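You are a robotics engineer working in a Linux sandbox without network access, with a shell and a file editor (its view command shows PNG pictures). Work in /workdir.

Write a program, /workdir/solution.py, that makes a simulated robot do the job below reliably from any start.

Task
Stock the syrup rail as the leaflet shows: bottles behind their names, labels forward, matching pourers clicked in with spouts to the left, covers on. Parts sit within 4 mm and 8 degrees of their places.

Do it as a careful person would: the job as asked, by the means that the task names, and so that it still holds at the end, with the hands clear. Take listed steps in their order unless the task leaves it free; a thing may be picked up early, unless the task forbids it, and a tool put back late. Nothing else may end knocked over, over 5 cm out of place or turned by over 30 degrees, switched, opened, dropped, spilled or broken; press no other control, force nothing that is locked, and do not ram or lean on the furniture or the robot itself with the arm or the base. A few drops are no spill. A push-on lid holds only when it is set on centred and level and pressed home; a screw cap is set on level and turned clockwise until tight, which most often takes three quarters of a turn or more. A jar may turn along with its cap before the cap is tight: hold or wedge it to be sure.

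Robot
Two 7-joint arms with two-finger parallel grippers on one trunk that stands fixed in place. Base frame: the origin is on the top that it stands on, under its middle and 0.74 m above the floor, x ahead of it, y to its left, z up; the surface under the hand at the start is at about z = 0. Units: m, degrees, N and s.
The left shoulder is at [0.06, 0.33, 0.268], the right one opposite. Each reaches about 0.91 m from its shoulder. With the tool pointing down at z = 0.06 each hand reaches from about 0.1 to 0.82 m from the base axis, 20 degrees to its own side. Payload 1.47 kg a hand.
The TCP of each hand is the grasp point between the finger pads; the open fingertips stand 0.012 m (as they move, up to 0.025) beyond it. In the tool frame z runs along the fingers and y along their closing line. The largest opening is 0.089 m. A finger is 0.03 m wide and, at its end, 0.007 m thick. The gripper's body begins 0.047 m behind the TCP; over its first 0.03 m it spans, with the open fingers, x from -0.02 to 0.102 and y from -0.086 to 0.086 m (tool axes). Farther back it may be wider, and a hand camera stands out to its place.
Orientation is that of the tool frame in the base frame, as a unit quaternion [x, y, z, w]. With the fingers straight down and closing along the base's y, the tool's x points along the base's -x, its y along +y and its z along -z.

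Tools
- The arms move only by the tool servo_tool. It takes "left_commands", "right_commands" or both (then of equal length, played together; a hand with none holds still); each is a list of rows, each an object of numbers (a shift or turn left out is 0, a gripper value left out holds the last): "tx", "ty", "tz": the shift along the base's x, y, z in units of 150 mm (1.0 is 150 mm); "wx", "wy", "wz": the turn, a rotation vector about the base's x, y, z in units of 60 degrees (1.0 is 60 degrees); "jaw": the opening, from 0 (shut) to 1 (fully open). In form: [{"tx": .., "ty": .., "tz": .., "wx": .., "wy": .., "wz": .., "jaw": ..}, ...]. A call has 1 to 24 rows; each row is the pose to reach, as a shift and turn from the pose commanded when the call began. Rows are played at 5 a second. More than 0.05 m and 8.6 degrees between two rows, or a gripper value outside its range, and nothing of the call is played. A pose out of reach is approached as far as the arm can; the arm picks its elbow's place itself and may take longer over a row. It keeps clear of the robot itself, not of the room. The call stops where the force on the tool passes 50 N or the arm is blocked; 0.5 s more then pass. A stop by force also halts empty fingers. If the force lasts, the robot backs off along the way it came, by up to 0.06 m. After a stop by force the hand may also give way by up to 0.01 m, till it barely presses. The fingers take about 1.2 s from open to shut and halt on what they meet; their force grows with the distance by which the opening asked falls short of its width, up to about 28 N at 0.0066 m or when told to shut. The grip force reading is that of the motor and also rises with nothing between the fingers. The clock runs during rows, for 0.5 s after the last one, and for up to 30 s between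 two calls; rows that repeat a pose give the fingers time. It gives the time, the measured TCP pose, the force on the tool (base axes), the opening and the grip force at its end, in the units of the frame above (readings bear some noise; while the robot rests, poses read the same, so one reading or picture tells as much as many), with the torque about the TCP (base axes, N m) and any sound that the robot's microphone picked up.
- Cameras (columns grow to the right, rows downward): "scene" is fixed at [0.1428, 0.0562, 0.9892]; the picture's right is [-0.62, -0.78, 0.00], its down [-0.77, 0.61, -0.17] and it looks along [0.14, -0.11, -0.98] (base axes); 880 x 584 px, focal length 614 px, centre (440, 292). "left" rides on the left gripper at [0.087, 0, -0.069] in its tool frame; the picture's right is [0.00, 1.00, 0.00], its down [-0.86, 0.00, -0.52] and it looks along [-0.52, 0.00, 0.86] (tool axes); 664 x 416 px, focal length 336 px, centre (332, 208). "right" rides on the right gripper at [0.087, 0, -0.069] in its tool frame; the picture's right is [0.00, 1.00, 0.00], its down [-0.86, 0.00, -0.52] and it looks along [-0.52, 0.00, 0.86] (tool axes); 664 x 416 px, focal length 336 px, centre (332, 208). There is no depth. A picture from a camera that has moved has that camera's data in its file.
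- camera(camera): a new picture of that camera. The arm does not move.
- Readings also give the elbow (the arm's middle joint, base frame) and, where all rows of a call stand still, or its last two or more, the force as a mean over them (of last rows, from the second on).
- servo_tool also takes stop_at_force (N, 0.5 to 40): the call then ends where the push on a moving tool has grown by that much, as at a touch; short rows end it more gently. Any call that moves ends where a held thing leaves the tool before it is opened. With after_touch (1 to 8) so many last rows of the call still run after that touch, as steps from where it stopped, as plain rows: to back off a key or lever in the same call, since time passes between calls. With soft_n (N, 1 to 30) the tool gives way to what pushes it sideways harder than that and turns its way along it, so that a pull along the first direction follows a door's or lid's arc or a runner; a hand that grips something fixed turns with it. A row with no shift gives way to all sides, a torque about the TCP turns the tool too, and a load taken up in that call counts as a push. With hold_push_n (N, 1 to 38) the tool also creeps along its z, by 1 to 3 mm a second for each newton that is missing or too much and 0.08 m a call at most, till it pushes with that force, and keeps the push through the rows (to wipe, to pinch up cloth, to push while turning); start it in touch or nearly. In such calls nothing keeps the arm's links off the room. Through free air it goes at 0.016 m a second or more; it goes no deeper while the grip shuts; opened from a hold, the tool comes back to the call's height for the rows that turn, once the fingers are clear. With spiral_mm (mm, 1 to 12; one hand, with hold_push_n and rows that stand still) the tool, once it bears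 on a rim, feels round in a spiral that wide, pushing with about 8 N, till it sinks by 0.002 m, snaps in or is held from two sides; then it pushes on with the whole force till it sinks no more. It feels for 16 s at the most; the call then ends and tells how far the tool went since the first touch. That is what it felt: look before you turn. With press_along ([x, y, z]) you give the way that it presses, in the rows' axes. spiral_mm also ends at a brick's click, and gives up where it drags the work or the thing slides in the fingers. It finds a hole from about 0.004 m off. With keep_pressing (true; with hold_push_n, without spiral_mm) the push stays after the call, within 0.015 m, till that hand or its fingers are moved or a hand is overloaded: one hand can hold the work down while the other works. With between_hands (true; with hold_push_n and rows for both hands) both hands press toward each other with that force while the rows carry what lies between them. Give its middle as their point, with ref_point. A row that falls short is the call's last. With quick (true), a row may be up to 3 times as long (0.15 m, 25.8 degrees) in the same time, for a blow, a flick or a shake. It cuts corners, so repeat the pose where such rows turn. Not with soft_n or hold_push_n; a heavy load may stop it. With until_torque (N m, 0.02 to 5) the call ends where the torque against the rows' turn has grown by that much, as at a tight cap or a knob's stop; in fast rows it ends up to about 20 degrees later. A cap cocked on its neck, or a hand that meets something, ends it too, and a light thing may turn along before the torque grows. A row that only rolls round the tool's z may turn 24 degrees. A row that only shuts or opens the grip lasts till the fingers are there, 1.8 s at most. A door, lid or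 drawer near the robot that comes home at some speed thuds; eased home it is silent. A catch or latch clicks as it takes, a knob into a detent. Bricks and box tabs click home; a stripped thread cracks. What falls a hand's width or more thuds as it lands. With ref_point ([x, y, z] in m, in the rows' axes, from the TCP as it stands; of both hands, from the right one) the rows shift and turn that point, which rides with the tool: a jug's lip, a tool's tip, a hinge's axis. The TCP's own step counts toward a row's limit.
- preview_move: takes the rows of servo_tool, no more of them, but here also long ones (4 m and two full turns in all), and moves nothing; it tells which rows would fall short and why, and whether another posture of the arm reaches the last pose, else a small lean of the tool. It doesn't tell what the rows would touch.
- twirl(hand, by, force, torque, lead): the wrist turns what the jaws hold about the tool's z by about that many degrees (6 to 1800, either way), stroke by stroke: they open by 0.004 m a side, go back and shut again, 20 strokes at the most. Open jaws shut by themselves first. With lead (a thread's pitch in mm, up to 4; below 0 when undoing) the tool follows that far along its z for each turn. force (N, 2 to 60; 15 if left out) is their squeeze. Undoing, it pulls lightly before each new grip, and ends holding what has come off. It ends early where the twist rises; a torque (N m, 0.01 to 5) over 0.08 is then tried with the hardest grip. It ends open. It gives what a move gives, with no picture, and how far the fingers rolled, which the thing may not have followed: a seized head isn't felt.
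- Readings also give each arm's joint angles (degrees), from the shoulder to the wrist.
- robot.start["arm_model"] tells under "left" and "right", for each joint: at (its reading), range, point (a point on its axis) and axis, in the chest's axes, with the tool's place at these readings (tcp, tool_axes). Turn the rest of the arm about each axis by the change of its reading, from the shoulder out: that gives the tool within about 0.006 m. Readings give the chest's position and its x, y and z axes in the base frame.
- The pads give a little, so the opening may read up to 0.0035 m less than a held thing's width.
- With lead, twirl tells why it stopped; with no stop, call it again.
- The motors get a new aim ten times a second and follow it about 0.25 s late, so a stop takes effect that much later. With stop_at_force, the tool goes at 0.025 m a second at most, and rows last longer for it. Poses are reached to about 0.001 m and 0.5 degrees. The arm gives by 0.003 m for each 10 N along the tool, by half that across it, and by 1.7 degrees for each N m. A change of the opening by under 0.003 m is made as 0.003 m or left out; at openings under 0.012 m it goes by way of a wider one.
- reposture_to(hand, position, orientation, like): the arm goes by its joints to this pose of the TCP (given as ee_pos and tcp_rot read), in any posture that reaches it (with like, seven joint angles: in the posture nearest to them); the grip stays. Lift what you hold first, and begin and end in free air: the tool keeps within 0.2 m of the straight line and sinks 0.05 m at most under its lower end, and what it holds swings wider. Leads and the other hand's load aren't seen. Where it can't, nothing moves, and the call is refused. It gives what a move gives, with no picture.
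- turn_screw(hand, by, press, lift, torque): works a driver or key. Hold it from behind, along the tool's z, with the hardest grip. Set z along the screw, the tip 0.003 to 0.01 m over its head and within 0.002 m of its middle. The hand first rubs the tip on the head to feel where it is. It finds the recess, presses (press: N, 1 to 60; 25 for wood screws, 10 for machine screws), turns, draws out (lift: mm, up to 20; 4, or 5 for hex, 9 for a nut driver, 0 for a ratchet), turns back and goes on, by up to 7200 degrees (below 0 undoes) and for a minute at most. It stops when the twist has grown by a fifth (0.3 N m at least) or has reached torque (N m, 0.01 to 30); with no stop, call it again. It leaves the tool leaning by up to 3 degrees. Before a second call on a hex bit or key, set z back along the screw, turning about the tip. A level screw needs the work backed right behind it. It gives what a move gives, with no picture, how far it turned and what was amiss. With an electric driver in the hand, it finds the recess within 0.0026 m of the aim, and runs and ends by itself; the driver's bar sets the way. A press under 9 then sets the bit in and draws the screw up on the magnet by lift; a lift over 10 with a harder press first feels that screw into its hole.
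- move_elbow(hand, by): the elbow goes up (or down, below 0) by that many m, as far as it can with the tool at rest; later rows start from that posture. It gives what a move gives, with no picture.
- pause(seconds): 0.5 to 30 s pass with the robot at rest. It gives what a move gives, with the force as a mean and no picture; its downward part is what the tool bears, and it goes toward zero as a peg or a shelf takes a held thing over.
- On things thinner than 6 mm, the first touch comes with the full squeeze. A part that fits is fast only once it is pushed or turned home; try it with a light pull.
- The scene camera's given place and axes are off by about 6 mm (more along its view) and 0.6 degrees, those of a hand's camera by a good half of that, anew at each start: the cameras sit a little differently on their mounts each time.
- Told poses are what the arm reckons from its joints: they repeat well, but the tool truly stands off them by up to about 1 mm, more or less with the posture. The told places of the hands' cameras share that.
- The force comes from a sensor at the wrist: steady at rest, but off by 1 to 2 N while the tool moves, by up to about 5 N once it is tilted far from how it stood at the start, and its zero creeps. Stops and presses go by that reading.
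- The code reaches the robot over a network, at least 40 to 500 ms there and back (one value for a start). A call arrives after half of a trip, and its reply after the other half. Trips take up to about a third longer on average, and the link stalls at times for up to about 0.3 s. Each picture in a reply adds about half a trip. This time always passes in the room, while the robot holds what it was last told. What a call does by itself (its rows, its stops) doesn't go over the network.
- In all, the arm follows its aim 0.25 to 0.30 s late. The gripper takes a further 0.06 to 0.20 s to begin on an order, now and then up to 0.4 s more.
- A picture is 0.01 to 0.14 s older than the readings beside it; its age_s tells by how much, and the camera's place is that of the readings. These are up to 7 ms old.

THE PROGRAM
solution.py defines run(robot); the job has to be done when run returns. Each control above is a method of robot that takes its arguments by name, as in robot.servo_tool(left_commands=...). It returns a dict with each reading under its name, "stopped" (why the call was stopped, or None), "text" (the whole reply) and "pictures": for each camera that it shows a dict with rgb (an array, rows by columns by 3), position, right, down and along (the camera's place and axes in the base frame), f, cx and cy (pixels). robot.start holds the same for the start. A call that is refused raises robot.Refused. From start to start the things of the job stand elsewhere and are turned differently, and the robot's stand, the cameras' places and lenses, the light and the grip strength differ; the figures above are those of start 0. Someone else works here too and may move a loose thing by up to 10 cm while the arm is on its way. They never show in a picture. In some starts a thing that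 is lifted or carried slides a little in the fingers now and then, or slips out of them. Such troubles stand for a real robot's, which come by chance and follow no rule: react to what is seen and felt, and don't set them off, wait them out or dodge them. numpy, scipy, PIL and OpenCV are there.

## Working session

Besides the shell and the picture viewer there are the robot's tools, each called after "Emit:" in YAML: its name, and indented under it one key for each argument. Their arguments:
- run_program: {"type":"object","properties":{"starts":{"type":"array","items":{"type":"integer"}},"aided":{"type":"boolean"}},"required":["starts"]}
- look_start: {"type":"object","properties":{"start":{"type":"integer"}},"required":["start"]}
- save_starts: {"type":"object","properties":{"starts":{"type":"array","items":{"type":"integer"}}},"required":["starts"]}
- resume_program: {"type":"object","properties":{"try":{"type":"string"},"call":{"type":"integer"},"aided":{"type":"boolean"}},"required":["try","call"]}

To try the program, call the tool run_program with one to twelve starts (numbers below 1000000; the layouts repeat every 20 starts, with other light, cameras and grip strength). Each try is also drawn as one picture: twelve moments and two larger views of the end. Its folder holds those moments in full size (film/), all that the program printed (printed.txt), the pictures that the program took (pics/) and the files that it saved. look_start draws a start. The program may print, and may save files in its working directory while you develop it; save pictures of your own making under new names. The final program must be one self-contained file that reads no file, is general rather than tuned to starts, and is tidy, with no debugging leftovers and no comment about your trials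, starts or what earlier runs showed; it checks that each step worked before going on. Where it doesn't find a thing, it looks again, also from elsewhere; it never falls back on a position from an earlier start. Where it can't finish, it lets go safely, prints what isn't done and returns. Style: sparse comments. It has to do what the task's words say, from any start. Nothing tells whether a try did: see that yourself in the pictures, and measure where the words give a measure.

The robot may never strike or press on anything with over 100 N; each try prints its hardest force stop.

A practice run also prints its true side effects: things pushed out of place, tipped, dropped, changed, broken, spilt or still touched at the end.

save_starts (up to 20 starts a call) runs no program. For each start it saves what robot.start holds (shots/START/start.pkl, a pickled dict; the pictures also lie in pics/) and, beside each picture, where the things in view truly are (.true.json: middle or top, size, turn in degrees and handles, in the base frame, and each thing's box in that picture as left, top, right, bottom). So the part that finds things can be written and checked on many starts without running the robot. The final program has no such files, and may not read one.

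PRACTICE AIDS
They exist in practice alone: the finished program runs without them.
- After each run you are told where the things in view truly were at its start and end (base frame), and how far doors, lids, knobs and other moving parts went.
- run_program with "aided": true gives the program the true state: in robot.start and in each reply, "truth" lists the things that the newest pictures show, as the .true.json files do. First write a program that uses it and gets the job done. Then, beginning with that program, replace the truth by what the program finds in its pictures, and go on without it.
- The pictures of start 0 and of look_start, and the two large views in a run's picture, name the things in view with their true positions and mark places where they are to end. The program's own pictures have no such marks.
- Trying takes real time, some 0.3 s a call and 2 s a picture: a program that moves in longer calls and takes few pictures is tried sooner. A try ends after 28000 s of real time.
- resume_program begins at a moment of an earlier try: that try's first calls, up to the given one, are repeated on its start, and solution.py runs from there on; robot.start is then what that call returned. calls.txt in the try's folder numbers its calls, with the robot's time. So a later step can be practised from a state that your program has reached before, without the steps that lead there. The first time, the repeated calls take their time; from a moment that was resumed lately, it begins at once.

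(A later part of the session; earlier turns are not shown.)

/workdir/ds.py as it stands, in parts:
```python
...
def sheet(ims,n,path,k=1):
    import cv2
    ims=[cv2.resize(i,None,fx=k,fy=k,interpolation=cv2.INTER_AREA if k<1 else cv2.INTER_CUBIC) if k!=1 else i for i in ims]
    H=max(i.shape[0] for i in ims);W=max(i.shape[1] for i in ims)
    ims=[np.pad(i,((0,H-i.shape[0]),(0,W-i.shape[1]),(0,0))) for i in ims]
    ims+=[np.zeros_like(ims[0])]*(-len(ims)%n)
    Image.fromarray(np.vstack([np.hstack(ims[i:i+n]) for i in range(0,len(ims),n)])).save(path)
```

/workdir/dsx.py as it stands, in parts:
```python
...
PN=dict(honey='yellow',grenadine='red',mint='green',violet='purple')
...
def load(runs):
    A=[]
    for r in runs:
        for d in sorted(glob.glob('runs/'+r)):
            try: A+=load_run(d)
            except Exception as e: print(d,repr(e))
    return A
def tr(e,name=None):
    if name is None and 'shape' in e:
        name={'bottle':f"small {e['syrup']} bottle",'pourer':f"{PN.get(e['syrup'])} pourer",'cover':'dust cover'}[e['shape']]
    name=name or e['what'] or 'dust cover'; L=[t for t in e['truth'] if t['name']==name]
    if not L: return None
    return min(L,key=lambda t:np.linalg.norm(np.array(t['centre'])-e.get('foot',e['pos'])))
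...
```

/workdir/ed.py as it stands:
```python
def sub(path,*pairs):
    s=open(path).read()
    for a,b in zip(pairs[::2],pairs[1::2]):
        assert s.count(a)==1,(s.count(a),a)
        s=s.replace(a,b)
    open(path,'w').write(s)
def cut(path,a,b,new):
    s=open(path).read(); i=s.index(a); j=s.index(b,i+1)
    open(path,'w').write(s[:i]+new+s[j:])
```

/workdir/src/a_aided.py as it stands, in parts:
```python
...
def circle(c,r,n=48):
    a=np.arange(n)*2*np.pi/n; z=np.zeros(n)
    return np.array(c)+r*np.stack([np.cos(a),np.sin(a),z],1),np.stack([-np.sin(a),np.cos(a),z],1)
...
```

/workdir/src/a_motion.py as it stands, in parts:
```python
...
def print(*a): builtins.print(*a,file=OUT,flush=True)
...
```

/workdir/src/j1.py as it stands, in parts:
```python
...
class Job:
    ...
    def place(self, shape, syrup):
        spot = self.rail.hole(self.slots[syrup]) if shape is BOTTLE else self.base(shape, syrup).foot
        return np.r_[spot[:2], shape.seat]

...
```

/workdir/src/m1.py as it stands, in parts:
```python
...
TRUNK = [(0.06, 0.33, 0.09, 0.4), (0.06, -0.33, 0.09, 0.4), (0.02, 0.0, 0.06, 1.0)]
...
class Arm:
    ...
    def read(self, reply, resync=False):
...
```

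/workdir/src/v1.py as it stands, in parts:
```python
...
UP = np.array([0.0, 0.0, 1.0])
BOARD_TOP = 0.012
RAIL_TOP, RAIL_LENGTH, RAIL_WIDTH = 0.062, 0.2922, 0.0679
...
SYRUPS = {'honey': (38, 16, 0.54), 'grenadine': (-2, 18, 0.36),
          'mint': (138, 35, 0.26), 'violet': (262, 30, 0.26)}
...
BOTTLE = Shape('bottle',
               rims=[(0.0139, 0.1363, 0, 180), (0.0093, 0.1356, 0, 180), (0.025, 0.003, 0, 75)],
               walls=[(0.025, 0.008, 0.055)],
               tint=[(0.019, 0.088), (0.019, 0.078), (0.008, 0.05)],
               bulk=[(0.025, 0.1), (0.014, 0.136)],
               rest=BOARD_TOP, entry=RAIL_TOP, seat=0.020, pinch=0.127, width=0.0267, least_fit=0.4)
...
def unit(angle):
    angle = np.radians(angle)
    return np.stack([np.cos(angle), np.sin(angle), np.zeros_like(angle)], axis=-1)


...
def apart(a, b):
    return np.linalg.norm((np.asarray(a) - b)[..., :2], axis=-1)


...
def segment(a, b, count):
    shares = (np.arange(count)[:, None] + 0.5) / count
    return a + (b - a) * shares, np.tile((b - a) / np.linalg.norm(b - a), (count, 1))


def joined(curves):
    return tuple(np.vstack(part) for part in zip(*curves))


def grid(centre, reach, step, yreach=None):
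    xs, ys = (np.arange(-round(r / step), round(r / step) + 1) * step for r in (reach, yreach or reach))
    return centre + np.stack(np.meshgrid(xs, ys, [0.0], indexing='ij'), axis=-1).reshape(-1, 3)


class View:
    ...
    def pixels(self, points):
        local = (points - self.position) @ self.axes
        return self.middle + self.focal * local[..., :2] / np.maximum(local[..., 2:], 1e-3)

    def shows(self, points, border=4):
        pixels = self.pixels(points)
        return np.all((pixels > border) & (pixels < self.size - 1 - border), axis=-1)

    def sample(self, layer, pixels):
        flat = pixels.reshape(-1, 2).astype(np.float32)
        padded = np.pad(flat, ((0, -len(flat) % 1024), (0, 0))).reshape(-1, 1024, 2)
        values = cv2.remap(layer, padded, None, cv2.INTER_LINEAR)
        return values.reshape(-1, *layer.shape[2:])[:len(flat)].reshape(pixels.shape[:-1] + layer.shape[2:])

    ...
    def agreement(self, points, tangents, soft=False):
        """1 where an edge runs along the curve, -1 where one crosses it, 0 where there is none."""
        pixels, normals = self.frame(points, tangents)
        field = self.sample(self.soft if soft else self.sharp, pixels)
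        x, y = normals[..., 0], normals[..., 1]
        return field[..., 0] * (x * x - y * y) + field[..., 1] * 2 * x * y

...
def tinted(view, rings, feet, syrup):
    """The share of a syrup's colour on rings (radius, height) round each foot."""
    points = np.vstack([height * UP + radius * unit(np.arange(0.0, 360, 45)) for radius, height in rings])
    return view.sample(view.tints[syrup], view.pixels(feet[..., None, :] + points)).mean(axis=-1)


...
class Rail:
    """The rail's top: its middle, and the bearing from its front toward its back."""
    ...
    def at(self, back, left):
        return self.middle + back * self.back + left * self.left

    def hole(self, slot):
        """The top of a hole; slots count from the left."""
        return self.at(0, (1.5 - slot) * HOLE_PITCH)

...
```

View /workdir/v/a.png

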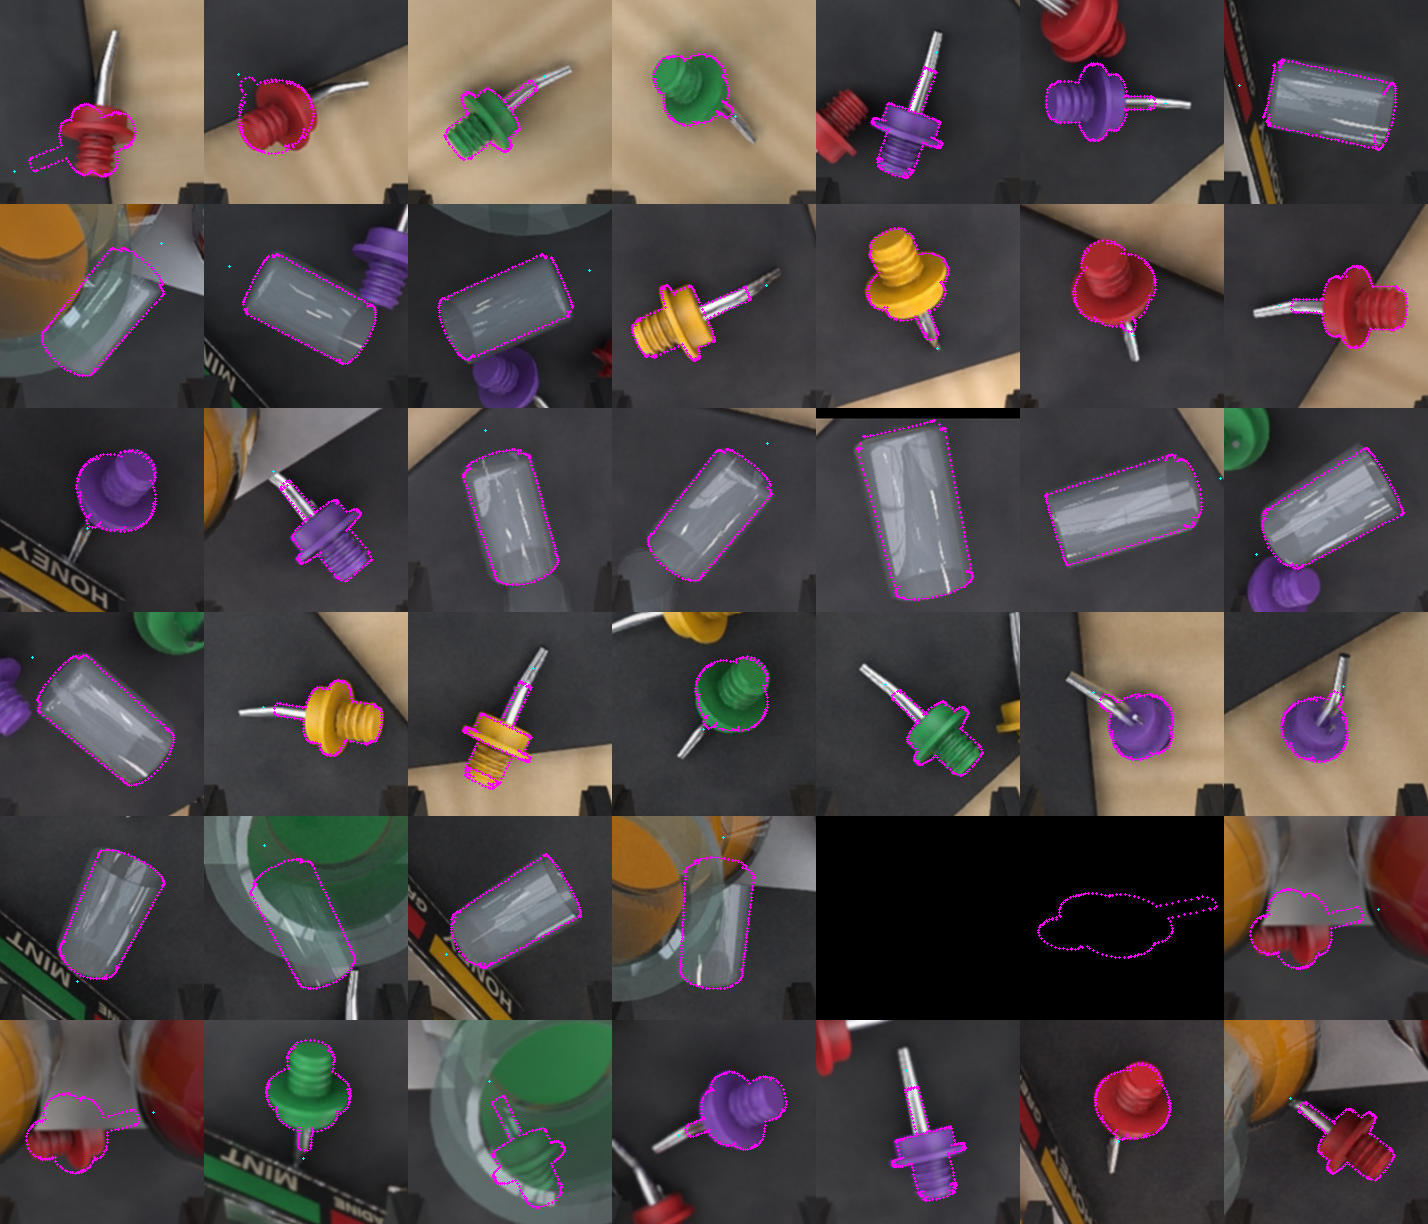

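View /workdir/start0/pics/000_scene.png

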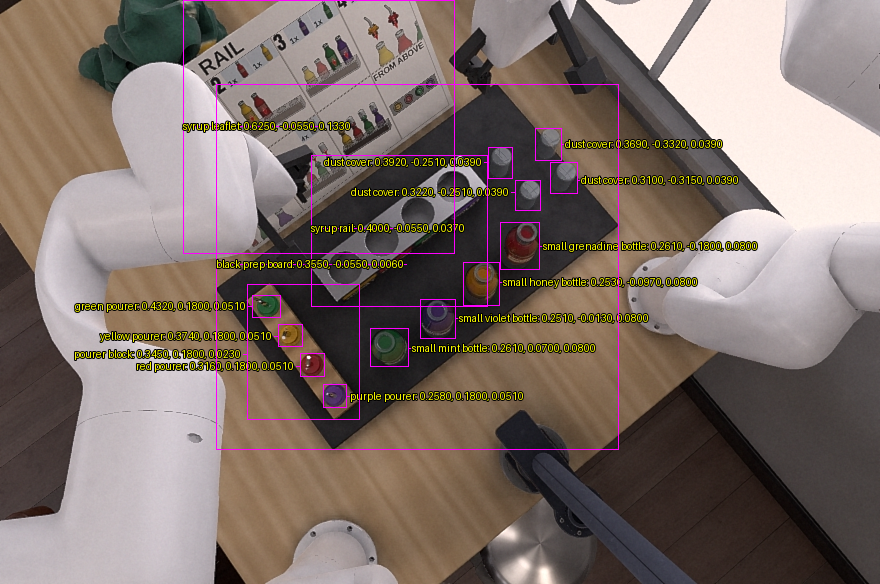

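```bash
cd /workdir; cat ds.py; cat sl.py; python3 sl.py '027*' | cut -c1-400; grep -h DROP runs/026*/log.txt | cut -c1-330 | head -12
```

```text
import pickle,glob,numpy as np
from PIL import Image
np.set_printoptions(suppress=True,precision=3,linewidth=200)
def load_run(d):
    D=pickle.load(open(d+'/log.pkl','rb'))
    F=[f for f in sorted(glob.glob(d+'/pics/*.png'),key=lambda f:int(f.split('/')[-1].split('_')[0])) if not f.split('/')[-1].startswith('000')]
    assert len(F)==len(D['log']),(len(F),len(D['log']))
    for f,e in zip(F,D['log']): e['file']=f; e['run']=d; e['mount']=D['mount'].get(e['side'],np.zeros(6)); e['bias']=D['bias'].get(e['side'],np.zeros(3))
    return D['log']
def pic(e): return dict(e['pic'],rgb=np.array(Image.open(e['file']).convert('RGB')))
def sheet(ims,n,path,k=1):
    import cv2
    ims=[cv2.resize(i,None,fx=k,fy=k,interpolation=cv2.INTER_AREA if k<1 else cv2.INTER_CUBIC) if k!=1 else i for i in ims]
    H=max(i.shape[0] for i in ims);W=max(i.shape[1] for i in ims)
    ims=[np.pad(i,((0,H-i.shape[0]),(0,W-i.shape[1]),(0,0))) for i in ims]
    ims+=[np.zeros_like(ims[0])]*(-len(ims)%n)
    Image.fromarray(np.vstack([np.hstack(ims[i:i+n]) for i in range(0,len(ims),n)])).save(path)
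import sys,re,glob
for d in sorted(sum([glob.glob('runs/'+a) for a in sys.argv[1:]],[])):
    o=[];cur=''
    for l in open(d+'/log.txt'):
        if l.startswith('=='): cur=l.split()[1][0]+l.split()[2][0]
        m=re.search(r'slide est \[(.*?)\] true \[(.*?)\] tilt (\d+)',l)
        if m:
            t=[float(x) for x in m[2].split()]
            if abs(t[0])>2 or abs(t[2])>2.2 or int(m[3])>1: o.append(f'{cur}({t[0]:.1f},{t[2]:.1f},{m[3]})')
        if 'SETBACK' in l: o.append(cur+':'+('OUT' if 'left the tool' in l else l[8:l.find('width')].strip()))
    print(d[5:],' '.join(o))
027_start207 pv:OUT pv:the pourer was not found pv:the pourer was not found pv:the pourer was not found
027_start211 
027_start212 bg:the bottle is not where it was expected bg:the bottle is not where it was expected bg:the bottle is not where it was expected bg:the bottle is not where it was expected
027_start213 
027_start214 ph(-1.2,-2.5,0)
027_start215 pg(-1.3,-2.4,0) ch:the cover is not where it was expected
027_start216 pv(-0.1,-2.5,0) cm(-0.1,-3.3,0)
027_start217 bm:OUT bm:OUT
027_start218 
027_start219 
027_start229 
027_start240 cg:the cover is not where it was expected cm:OUT cm(-0.3,-2.4,0) cv:the cover was not found cv:the cover was not found cv:the cover was not found cv:the cover was not found
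DROP yellow pourer [0.193 0.094 0.27 ] {'name': 'yellow pourer', 'centre': [0.111, 0.016, 0.01], 'size': [0.035, 0.035, 0.07], 'yaw': 33.0, 'tilt': 116, 'foot_top_z': [-0.023, 0.043]}
DROP red pourer [ 0.279 -0.106  0.27 ] {'name': 'red pourer', 'centre': [0.192, -0.114, 0.018], 'size': [0.035, 0.035, 0.07], 'yaw': 52.0, 'tilt': 132, 'foot_top_z': [-0.022, 0.057]}
DROP green pourer [ 0.17  -0.105  0.271] {'name': 'green pourer', 'centre': [0.109, -0.098, 0.01], 'size': [0.035, 0.035, 0.07], 'yaw': -30.0, 'tilt': 116, 'foot_top_z': [-0.024, 0.043]}
DROP purple pourer [ 0.223 -0.025  0.27 ] {'name': 'purple pourer', 'centre': [0.257, -0.098, 0.022], 'size': [0.035, 0.035, 0.07], 'yaw': 64.0, 'tilt': 116, 'foot_top_z': [-0.013, 0.057]}
DROP dust cover [ 0.246 -0.185  0.27 ] {'name': 'dust cover', 'centre': [0.246, -0.186, 0.039], 'size': [0.035, 0.035, 0.054], 'yaw': -79.0, 'tilt': 0, 'foot_top_z': [0.012, 0.066]}
DROP dust cover [ 0.295 -0.255  0.27 ] {'name': 'dust cover', 'centre': [0.287, -0.273, 0.039], 'size': [0.035, 0.035, 0.054], 'yaw': -131.0, 'tilt': 0, 'foot_top_z': [0.012, 0.066]}
DROP dust cover [0.275 0.045 0.27 ] {'name': 'dust cover', 'centre': [0.334, 0.018, 0.029], 'size': [0.035, 0.035, 0.054], 'yaw': -108.0, 'tilt': 91, 'foot_top_z': [0.007, 0.051]}
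DROP dust cover [ 0.29  -0.035  0.27 ] {'name': 'dust cover', 'centre': [0.31, -0.089, 0.029], 'size': [0.035, 0.035, 0.054], 'yaw': 27.0, 'tilt': 91, 'foot_top_z': [0.005, 0.052]}
DROP yellow pourer [ 0.238 -0.155  0.27 ] {'name': 'yellow pourer', 'centre': [0.198, -0.157, 0.027], 'size': [0.035, 0.035, 0.07], 'yaw': -135.0, 'tilt': 98, 'foot_top_z': [0.003, 0.052]}
DROP red pourer [ 0.126 -0.155  0.27 ] {'name': 'red pourer', 'centre': [0.164, -0.093, 0.022], 'size': [0.035, 0.035, 0.07], 'yaw': -142.0, 'tilt': 116, 'foot_top_z': [-0.01, 0.053]}
DROP green pourer [ 0.239 -0.085  0.27 ] {'name': 'green pourer', 'centre': [0.246, -0.089, 0.047], 'size': [0.035, 0.035, 0.07], 'yaw': 148.0, 'tilt': 0, 'foot_top_z': [0.012, 0.082]}
DROP purple pourer [ 0.22  -0.005  0.27 ] {'name': 'purple pourer', 'centre': [0.282, -0.004, 0.022], 'size': [0.035, 0.035, 0.07], 'yaw': -144.0, 'tilt': 116, 'foot_top_z': [-0.012, 0.055]}
```

```bash
cd /workdir; cat > src/v3.py <<'EOF'


# A shape that has fallen over. profile: (radius, height) corners of its turned outline; hub: the height on it
# where it is gripped; girth: its thickness there; tilts: the angles from upright at which it comes to rest;
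# skews: the angles from its axis at which the hand can grip it.
Fallen = namedtuple('Fallen', 'profile hub girth tilts skews')
FALLEN = {'bottle': Fallen([(0.025, 0.002), (0.025, 0.082), (0.012, 0.106), (0.012, 0.126), (0.0139, 0.127),
                            (0.0139, 0.136)], 0.058, 0.05, [90], [0, -15, 15]),
          'pourer': Fallen([(0.0075, 0), (0.009, 0.003), (0.009, 0.0188), (0.0174, 0.0188), (0.0174, 0.0208),
                            (0.0132, 0.0208), (0.0132, 0.0299), (0.003, 0.0299), (0.003, 0.0515)],
                           0.02, 0.034, [60, 98, 116, 131], [0, -15, 15, -30, 30, -45, 45]),
          'cover': Fallen([(0.0155, 0), (0.015, 0.051), (0.012, 0.054)],
                          0.027, 0.034, [91], [0, -15, 15, -30, 30, 75, 90, 105])}
Lie = namedtuple('Lie', 'fit hub azimuth tilt')


def slanted(azimuth, tilt):
    return unit(float(azimuth)) * np.sin(np.radians(tilt)) + UP * np.cos(np.radians(tilt))


def contour(fallen, sight, axis, spacing):
    """Points, from the hub, and tangents of a turned shape's contour as seen from a direction."""
    sight = sight / np.linalg.norm(sight)
    across = np.cross(axis, sight)
    sine = np.linalg.norm(across)
    across /= sine
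    facing = np.cross(across, axis)
    corners = np.array(fallen.profile) - [0, fallen.hub]
    curves = []
    for radius, height in corners:
        angles = np.linspace(0, 2 * np.pi, int(6.3 * radius / spacing), endpoint=False)[:, None]
        curves.append((height * axis + radius * (np.cos(angles) * facing + np.sin(angles) * across),
                       np.cos(angles) * across - np.sin(angles) * facing))
    for side, (low, high) in product((-1, 1), zip(corners, corners[1:])):
        if high[1] - low[1] > spacing:
            ends = (height * axis + side * radius * across for radius, height in (low, high))
            curves.append(segment(*ends, int((high[1] - low[1]) / spacing)))
    points, tangents = joined(curves)

    discs = np.linspace(corners[:-1], corners[1:], 30).reshape(-1, 2)
    chords = np.sqrt(np.maximum((discs[:, 0] - 0.0005) ** 2 - (points @ across)[:, None] ** 2, 0))
    offsets = (points @ np.cross(sight, across))[:, None] - discs[:, 1] * sine
    shown = ~np.any(abs(offsets) < chords * max(abs(axis @ sight), 0.05) - 0.0003, axis=1)
    return points[shown], tangents[shown]


def best_lie(views, fallen, hubs, azimuths, tilts, rough=False):
    """Of some hubs, azimuths and tilts, those at which a fallen shape's contour fits best."""
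    lies = []
    for azimuth, tilt in product(azimuths, tilts):
        fits = 0
        for view in views:
            points, tangents = contour(fallen, view.position - hubs.mean(axis=0), slanted(azimuth, tilt),
                                       fallen.girth / (8 if rough else 20))
            fits = fits + view.agreement(hubs[:, None] + points, tangents, soft=rough).mean(axis=-1) / len(views)
        lies.append(Lie(float(fits.max()), hubs[np.argmax(fits)], azimuth, tilt))
    return max(lies, key=lambda lie: lie.fit)


def refine_lie(views, fallen, lie, depths=(0.0,)):
    hubs = np.vstack([grid(lie.hub + depth * UP, 0.002, 0.0007) for depth in depths])
    return best_lie(views, fallen, hubs, lie.azimuth + np.arange(-8, 9, 2), [lie.tilt])


def locate_fallen(views, fallen, near):
    """How a fallen shape lies near a guess, from close views."""
    hubs = np.vstack([grid(near + depth * UP, 0.014, 0.002) for depth in np.arange(-0.009, 0.02, 0.006)])
    lies = [best_lie(views, fallen, hubs, start + np.arange(0, 180, 10), [tilt], rough=True)
            for start, tilt in product((0, 180), fallen.tilts)]
    lie = max((refine_lie(views, fallen, lie, np.arange(-0.004, 0.005, 0.002)) for lie in lies), key=lambda lie: lie.fit)
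    ends = [refine_lie(views, fallen, lie._replace(azimuth=lie.azimuth + turn), (-0.001, 0, 0.001)) for turn in (0, 180)]
    return max(ends, key=lambda lie: lie.fit)


def search_fallen(view, fallen, middle, syrup=None):
    """The likeliest ways that a fallen shape lies round a middle."""
    lies = []
    for tile in grid(np.r_[middle[:2], (BOARD_TOP + fallen.girth) / 2], 0.3, 0.06, 0.42):
        hubs = grid(tile, 0.03, 0.003)
        hubs = hubs[view.shows(hubs, 15)]
        if syrup and len(hubs):
            hubs = hubs[tinted(view, [(0.007, 0)], hubs, syrup) > 0.6]
        if len(hubs):
            lies.append(best_lie([view], fallen, hubs, np.arange(0, 360 if syrup else 180, 15), fallen.tilts[:3], True))
    return [refine_lie([view], fallen, lie) for lie in sorted(lies, key=lambda lie: -lie.fit)[:10]]
EOF
cat > t.py <<'EOF'
from dsx import *
import sys
from multiprocessing import Pool
exec(open('src/v3.py').read())
A=load(['026*'])
E=[e for e in A if e['tag']=='far' and tr(e) and tr(e)['tilt']>10]
def f(i):
    e=E[i]; t=tr(e); c=np.array(t['centre'])+e['bias']; v=view(e); F=FALLEN[e['shape']]
    rail=[x for x in e['truth'] if x['name']=='syrup rail']; m=np.array(rail[0]['centre']) if rail else np.array([.38,-.08,0])
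    t0=time.time(); L=sorted(search_fallen(v,F,m,e['syrup']),key=lambda l:-l.fit)
    same=[np.array(x['centre'])+e['bias'] for x in e['truth'] if x['name']==t['name'] and x['tilt']>10]
    def near(l):
        x=min(e['truth'],key=lambda x:apart(x['centre'],l.hub)); return x['name'].split()[-1][:3] if apart(x['centre'],l.hub)<.05 else '-'
    return f"{e['run'][-3:]} {e['shape']} {e['syrup']} t{t['tilt']} {time.time()-t0:.0f}s "+' '.join(f"{l.fit:.2f}"+('*' if min(apart(s,l.hub) for s in same)<.025 else near(l)) for l in L[:6])
with Pool(os.cpu_count()) as p:
    for l in p.imap(f,range(len(E))): print(l)
EOF
nproc; OMP_NUM_THREADS=1 OPENBLAS_NUM_THREADS=1 python3 t.py
```

```text
2
220 pourer honey t116 1s 0.41- 0.37bot 0.34bot 0.24* 0.22* 0.19bot
220 pourer grenadine t132 2s 0.77* 0.59* 0.51bot 0.50bot 0.35lea 0.35lea
220 pourer mint t116 1s 0.62* 0.51* 0.46rai 0.38bot 0.35bot 0.32bot
220 pourer violet t116 0s 0.31* 0.31*
220 cover None t91 3s 0.63cov 0.62pou 0.60* 0.52cov 0.49blo 0.47pou
220 cover None t91 4s 0.70- 0.70cov 0.67* 0.66* 0.65* 0.63*
222 pourer honey t98 1s 0.63* 0.46- 0.44- 0.30bot 0.21* 0.15-
222 pourer grenadine t116 1s 0.73* 0.64- 0.39- 0.37- 0.34bot 0.34bot
222 pourer violet t116 1s 0.56* 0.39* 0.26* 0.26*
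222 cover None t91 5s 0.72- 0.65- 0.64- 0.64- 0.63- 0.63lea
222 cover None t91 4s 0.67- 0.66- 0.62- 0.62* 0.55- 0.53-
222 cover None t91 3s 0.62- 0.62* 0.61* 0.54- 0.48- 0.47-
224 pourer honey t116 1s 0.78* 0.78* 0.53- 0.51- 0.42- 0.31-
224 pourer mint t116 1s 0.70* 0.51* 0.36bot 0.36bot 0.34bot 0.34bot
224 pourer violet t60 0s 0.65* 0.39bot 0.39bot
224 cover None t91 4s 0.60* 0.60* 0.53- 0.51- 0.49bot 0.49-
224 cover None t91 5s 0.79* 0.79* 0.68* 0.68* 0.65- 0.64-
227 pourer grenadine t116 1s 0.60* 0.40bot 0.38bot 0.37bot 0.37bot 0.37pou
227 pourer mint t98 1s 0.68- 0.60* 0.60* 0.41rai 0.40- 0.31pou
227 pourer violet t116 1s 0.65* 0.46* 0.45- 0.36bot 0.32bot 0.31-
229 pourer honey t116 1s 0.66* 0.64* 0.57pou 0.35* 0.33* 0.33bot
229 pourer grenadine t116 1s 0.77* 0.40bot 0.35* 0.34bot 0.33lea 0.22boa
229 pourer mint t60 0s 0.55*
229 pourer violet t130 0s 0.69* 0.21*
229 cover None t91 1s 0.50* 0.39cov 0.37- 0.32- 0.32- 0.31-
231 pourer grenadine t98 1s 0.70* 0.48bot 0.48bot 0.35bot 0.30bot 0.17bot
```

```bash
cd /workdir; cat > t.py <<'EOF'
from dsx import *
import sys
from multiprocessing import Pool
exec(open('src/v3.py').read())
A=load(['026*'])
E=[e for e in A if e['tag']=='far' and tr(e) and tr(e)['tilt']>10 and e['shape']=='cover']
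def f(i):
    e=E[i]; t=tr(e); c=np.array(t['centre'])+e['bias']; v=view(e); F=FALLEN[e['shape']]
    rail=[x for x in e['truth'] if x['name']=='syrup rail']; m=np.array(rail[0]['centre']) if rail else np.array([.38,-.08,0])
    L=sorted(search_fallen(v,F,m,e['syrup']),key=lambda l:-l.fit)
    im=np.uint8(np.clip(v.image,0,255)).copy()
    for l in L[:5]:
        P=v.pixels(l.hub+contour(F,v.position-l.hub,slanted(l.azimuth,l.tilt),F.girth/8)[0])
        for p in P: cv2.circle(im,tuple(int(round(x)) for x in p),1,(255,0,255),-1)
        cv2.putText(im,'%.2f'%l.fit,tuple(int(x) for x in P.min(0)),0,.5,(0,255,255),1)
    return im
with Pool(2) as p: ims=p.map(f,range(len(E)))
sheet(ims,2,'v/a.png')
EOF
OMP_NUM_THREADS=1 OPENBLAS_NUM_THREADS=1 python3 t.py
```

```text
(no output)
```

View /workdir/v/a.png

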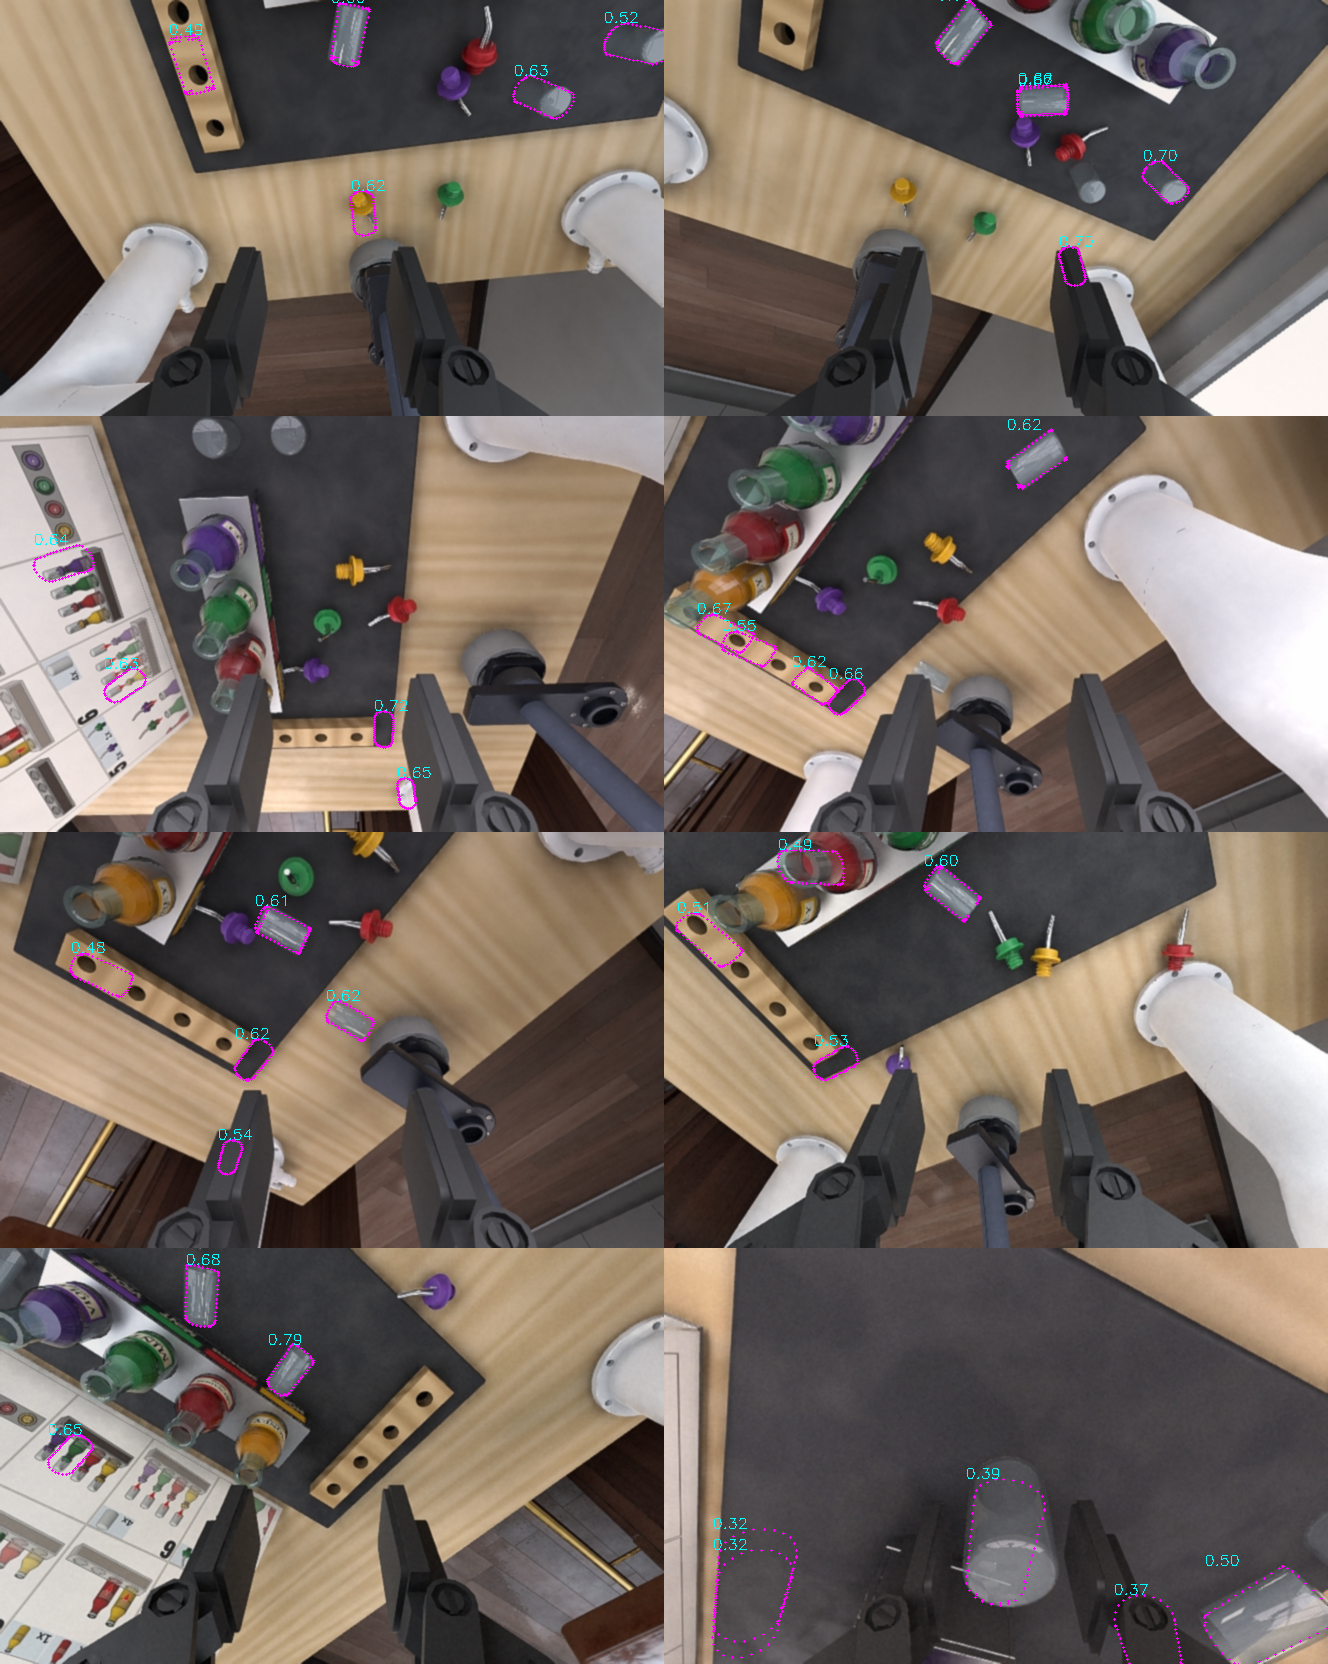

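```bash
cd /workdir; python3 - <<'EOF'
from ed import *
cut('src/v3.py','def search_fallen','    return [refine_lie([view], fallen, lie) for','''def pale(view, places):
    """Whether something grey, and lighter than what is round it, shows at each place."""
    inside, around = (view.sample(view.image, view.pixels(places[:, None] + radius * unit(np.arange(0.0, 360, 30))))
                      for radius in (0.009, 0.036))
    colour = np.median(inside, axis=1)
    return colour.min(axis=1) > np.maximum(0.68 * colour.max(axis=1), 1.1 * np.percentile(around.min(axis=2), 25, axis=1))


def hidden(point, eye, posts):
    line = np.linspace(point, eye, 60)[:, None]
    return bool(np.any((apart(line[..., :2], posts[:, :2]) < posts[:, 2]) & (line[..., 2] < posts[:, 3])))


def search_fallen(view, fallen, middle, posts, syrup=None):
    """The likeliest ways that a fallen shape lies round a middle."""
    lies = []
    for tile in grid(np.r_[middle[:2], (BOARD_TOP + fallen.girth) / 2], 0.3, 0.06, 0.48):
        hubs = grid(tile, 0.03, 0.003)
        hubs = hubs[view.shows(hubs, 15)]
        if len(hubs):
            hubs = hubs[tinted(view, [(0.007, 0)], hubs, syrup) > 0.6 if syrup else pale(view, hubs)]
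        if len(hubs):
            lies.append(best_lie([view], fallen, hubs, np.arange(0, 360 if syrup else 180, 15), fallen.tilts[:3], True))
    lies = [lie for lie in lies if not hidden(lie.hub + 0.01 * UP, view.position, posts)]
''')
sub('src/v3.py','[:10]]','[:6]]')
EOF
cat > t.py <<'EOF'
from dsx import *
import sys
from multiprocessing import Pool
exec(open('src/v3.py').read())
A=load(['026*'])
R={e['run']:np.array(x['centre'])+e['bias'] for e in A for x in e['truth'] if x['name']=='syrup rail'}
E=[(e,'cover',None) for e in A if e['tag'] in('far','over') and any(x['name']=='dust cover' and x['tilt']>10 for x in e['truth'])]
E+=[(e,'pourer',s) for e in A if e['tag']=='over' for s in SYRUPS if any(x['name']==PN[s]+' pourer' and x['tilt']>10 for x in e['truth'])]
def posts(m):
    r=Rail(*m[:2],0)
    P=TRUNK+[(*r.at(back, left)[:2], 0.014, RAIL_TOP) for back in (-0.021, 0.021) for left in np.linspace(-0.136, 0.136, 14)]
    P+=[(*r.at(10 + back, 0)[:2], 10, top) for back, top in ((0.125, 0.05), (0.145, 0.1), (0.165, 0.17), (0.19, 0.27))]
    P+=[(*r.hole(k)[:2],a,b+.02) for k in range(4) for a,b in BOTTLE.bulk]
    return np.array(P)
def f(i):
    e,sh,sy=E[i]; v=view(e); F=FALLEN[sh]; m=R[e['run']]; name=PN[sy]+' pourer' if sy else 'dust cover'
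    t0=time.time(); L=sorted(search_fallen(v,F,m,posts(m),sy),key=lambda l:-l.fit)
    same=[np.array(x['centre'])+e['bias'] for x in e['truth'] if x['name']==name and x['tilt']>10]
    def near(l):
        x=min(e['truth'],key=lambda x:apart(x['centre'],l.hub)); return x['name'].split()[-1][:3] if apart(x['centre'],l.hub)<.05 else '-'
    def tag(l):
        k=np.argmin([apart(s,l.hub) for s in same]); return f'*{k}' if apart(same[k],l.hub)<.025 else near(l)
    return f"{e['run'][-3:]} {e['tag']} {sh} {sy} n{len(same)} {time.time()-t0:.0f}s "+' '.join(f"{l.fit:.2f}"+tag(l) for l in L[:6])
with Pool(2) as p:
    for l in p.imap(f,range(len(E))): print(l)
EOF
OMP_NUM_THREADS=1 OPENBLAS_NUM_THREADS=1 python3 t.py | cut -c1-100
```

```text
220 far cover None n1 2s 0.63cov 0.60*0 0.52cov 0.46cov 0.45- 0.44-
220 far cover None n2 2s 0.70cov 0.67*1 0.66*1 0.65*0 0.59cov 0.51-
220 over cover None n2 3s 0.71*0 0.64*1 0.63*1 0.56cov 0.56cov 0.54-
220 over cover None n2 4s 0.80*1 0.80*1 0.80*1 0.80*1 0.73*0 0.61-
220 over cover None n2 3s 0.70*1 0.69cov 0.68*0 0.67*1 0.59cov 0.55pou
220 over cover None n2 5s 0.76*0 0.68*1 0.68*1 0.66*1 0.66*1 0.45cov
222 far cover None n1 4s 0.61- 0.59- 0.59- 0.54- 0.53- 0.51-
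222 far cover None n1 1s 0.44cov 0.41- 0.41*0 0.40- 0.39cov 0.35-
222 far cover None n3 2s 0.75- 0.66- 0.62*2 0.55- 0.46- 0.46-
222 far cover None n4 2s 0.62*1 0.61*3 0.60- 0.57- 0.47- 0.40-
222 over cover None n4 3s 0.89*3 0.88*2 0.88*2 0.81*0 0.69*1 0.56-
222 over cover None n4 3s 0.73*3 0.69*1 0.61- 0.60- 0.53- 0.53-
222 over cover None n4 2s 0.87*3 0.63*2 0.63*2 0.62*1 0.45- 0.45-
222 over cover None n4 4s 0.74*0 0.68*3 0.54- 0.42- 0.40- 0.37*0
224 far cover None n2 4s 0.56- 0.54- 0.54- 0.47- 0.47- 0.45-
224 far cover None n2 3s 0.61- 0.60- 0.59- 0.44- 0.42- 0.37-
224 far cover None n3 2s 0.60*0 0.58*0 0.49- 0.41- 0.40- 0.40-
224 far cover None n4 3s 0.79*2 0.79*2 0.69*0 0.68*0 0.60- 0.60-
224 over cover None n4 3s 0.79*0 0.79*0 0.65*3 0.65*3 0.62*2 0.62*2
224 over cover None n4 4s 0.67*2 0.67*2 0.65- 0.64*0 0.63*0 0.57-
224 over cover None n4 2s 0.64*0 0.64*0 0.57*2 0.57*2 0.52- 0.41-
224 over cover None n4 4s 0.82*2 0.82*2 0.77*0 0.77*0 0.76*3 0.76*3
229 far cover None n2 1s 0.50*0 0.39cov 0.38- 0.32- 0.31- 0.27-
229 over cover None n3 3s 0.85*0 0.78*2 0.59*1 0.58*1 0.51pou 0.41-
229 over cover None n3 3s 0.60- 0.56*1 0.52- 0.52- 0.46cov 0.42-
229 over cover None n3 2s 0.75*0 0.60*1 0.59*1 0.51pou 0.49- 0.45-
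229 over cover None n3 3s 0.73*2 0.41- 0.35- 0.34- 0.34- 0.32-
220 over pourer honey n1 1s 0.88*0 0.88*0
220 over pourer grenadine n1 1s 0.47*0 0.46*0
220 over pourer mint n1 1s 0.92*0 0.90*0
220 over pourer violet n1 1s 0.55*0 0.55*0 0.24*0 0.07*0
220 over pourer honey n1 1s 0.76*0 0.76*0
220 over pourer grenadine n1 1s 0.59*0 0.55*0 0.42-
220 over pourer mint n1 1s 0.82*0 0.74*0
220 over pourer violet n1 1s 0.72*0 0.72*0
220 over pourer honey n1 1s 0.82*0 0.80*0 0.26-
220 over pourer grenadine n1 1s 0.54*0 0.41*0
220 over pourer mint n1 1s 0.93*0 0.93*0 0.41pou 0.41pou
220 over pourer violet n1 1s 0.73*0 0.65*0 0.21*0 0.13*0
220 over pourer honey n1 1s 
220 over pourer grenadine n1 1s 0.73*0 0.48*0
220 over pourer mint n1 1s 
220 over pourer violet n1 1s 0.59*0 0.51*0
222 over pourer honey n1 1s 0.63*0 0.40*0
222 over pourer grenadine n1 1s 0.41*0 0.35pou 0.32- 0.20- 0.18- 0.11-
222 over pourer violet n1 1s 0.43*0 0.43*0 0.31*0 0.21pou
222 over pourer honey n1 1s 0.64*0 0.17*0
222 over pourer grenadine n1 1s 0.52*0 0.29- 0.22*0
222 over pourer violet n1 1s 0.65*0 0.46*0 0.30*0 0.29*0
222 over pourer honey n1 1s 0.67*0 0.37- 0.37- 0.36*0
222 over pourer grenadine n1 2s 0.44pou 0.41pou 0.29- 0.29- 0.28- 0.28-
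222 over pourer violet n1 1s 0.47*0 0.33*0 0.32*0 0.29pou
222 over pourer honey n1 1s 0.45*0
222 over pourer grenadine n1 1s 
222 over pourer violet n1 1s 0.70*0 0.37*0 0.35pou 0.35*0
224 over pourer honey n1 1s 0.45*0 0.39*0
224 over pourer grenadine n1 1s 
224 over pourer mint n1 1s 0.36pou 0.20*0
224 over pourer violet n1 0s 0.78*0
224 over pourer honey n1 1s 
224 over pourer grenadine n1 0s 
224 over pourer mint n1 1s 0.58*0 0.14*0
224 over pourer violet n1 0s 0.71*0 0.37*0
224 over pourer honey n1 1s 0.43*0 0.43*0 0.13-
224 over pourer grenadine n1 1s 0.23-
224 over pourer mint n1 1s 0.38*0 0.21*0
224 over pourer violet n1 1s 0.66*0
224 over pourer honey n1 1s 0.76*0 0.76*0 0.23-
224 over pourer grenadine n1 1s 
224 over pourer mint n1 1s 0.69*0 0.49*0
224 over pourer violet n1 1s 0.63*0
229 over pourer honey n1 1s 0.39blo 0.33-
229 over pourer grenadine n1 1s 0.40*0 0.25- 0.20- 0.17-
229 over pourer mint n1 1s 0.66*0
229 over pourer violet n1 1s 0.49*0 0.31*0 0.27*0 0.22*0
229 over pourer honey n1 1s 0.56blo 0.49blo 0.46- 0.39-
229 over pourer grenadine n1 1s 0.71*0 0.34*0 0.16*0
229 over pourer mint n1 1s 0.62*0
229 over pourer violet n1 1s 0.47*0 0.38*0 0.18*0 0.18*0
229 over pourer honey n1 2s 0.48*0 0.47*0 0.32blo 0.29*0 0.29blo 0.25-
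229 over pourer grenadine n1 1s 0.30*0 0.28- 0.26*0 0.24-
229 over pourer mint n1 1s 0.63*0
229 over pourer violet n1 1s 0.57*0 0.45*0 0.37*0 0.18*0
229 over pourer honey n1 1s 0.45blo 0.32-
229 over pourer grenadine n1 1s 0.73*0 0.26pou
229 over pourer mint n1 1s 0.59*0 0.15*0
229 over pourer violet n1 1s 
```

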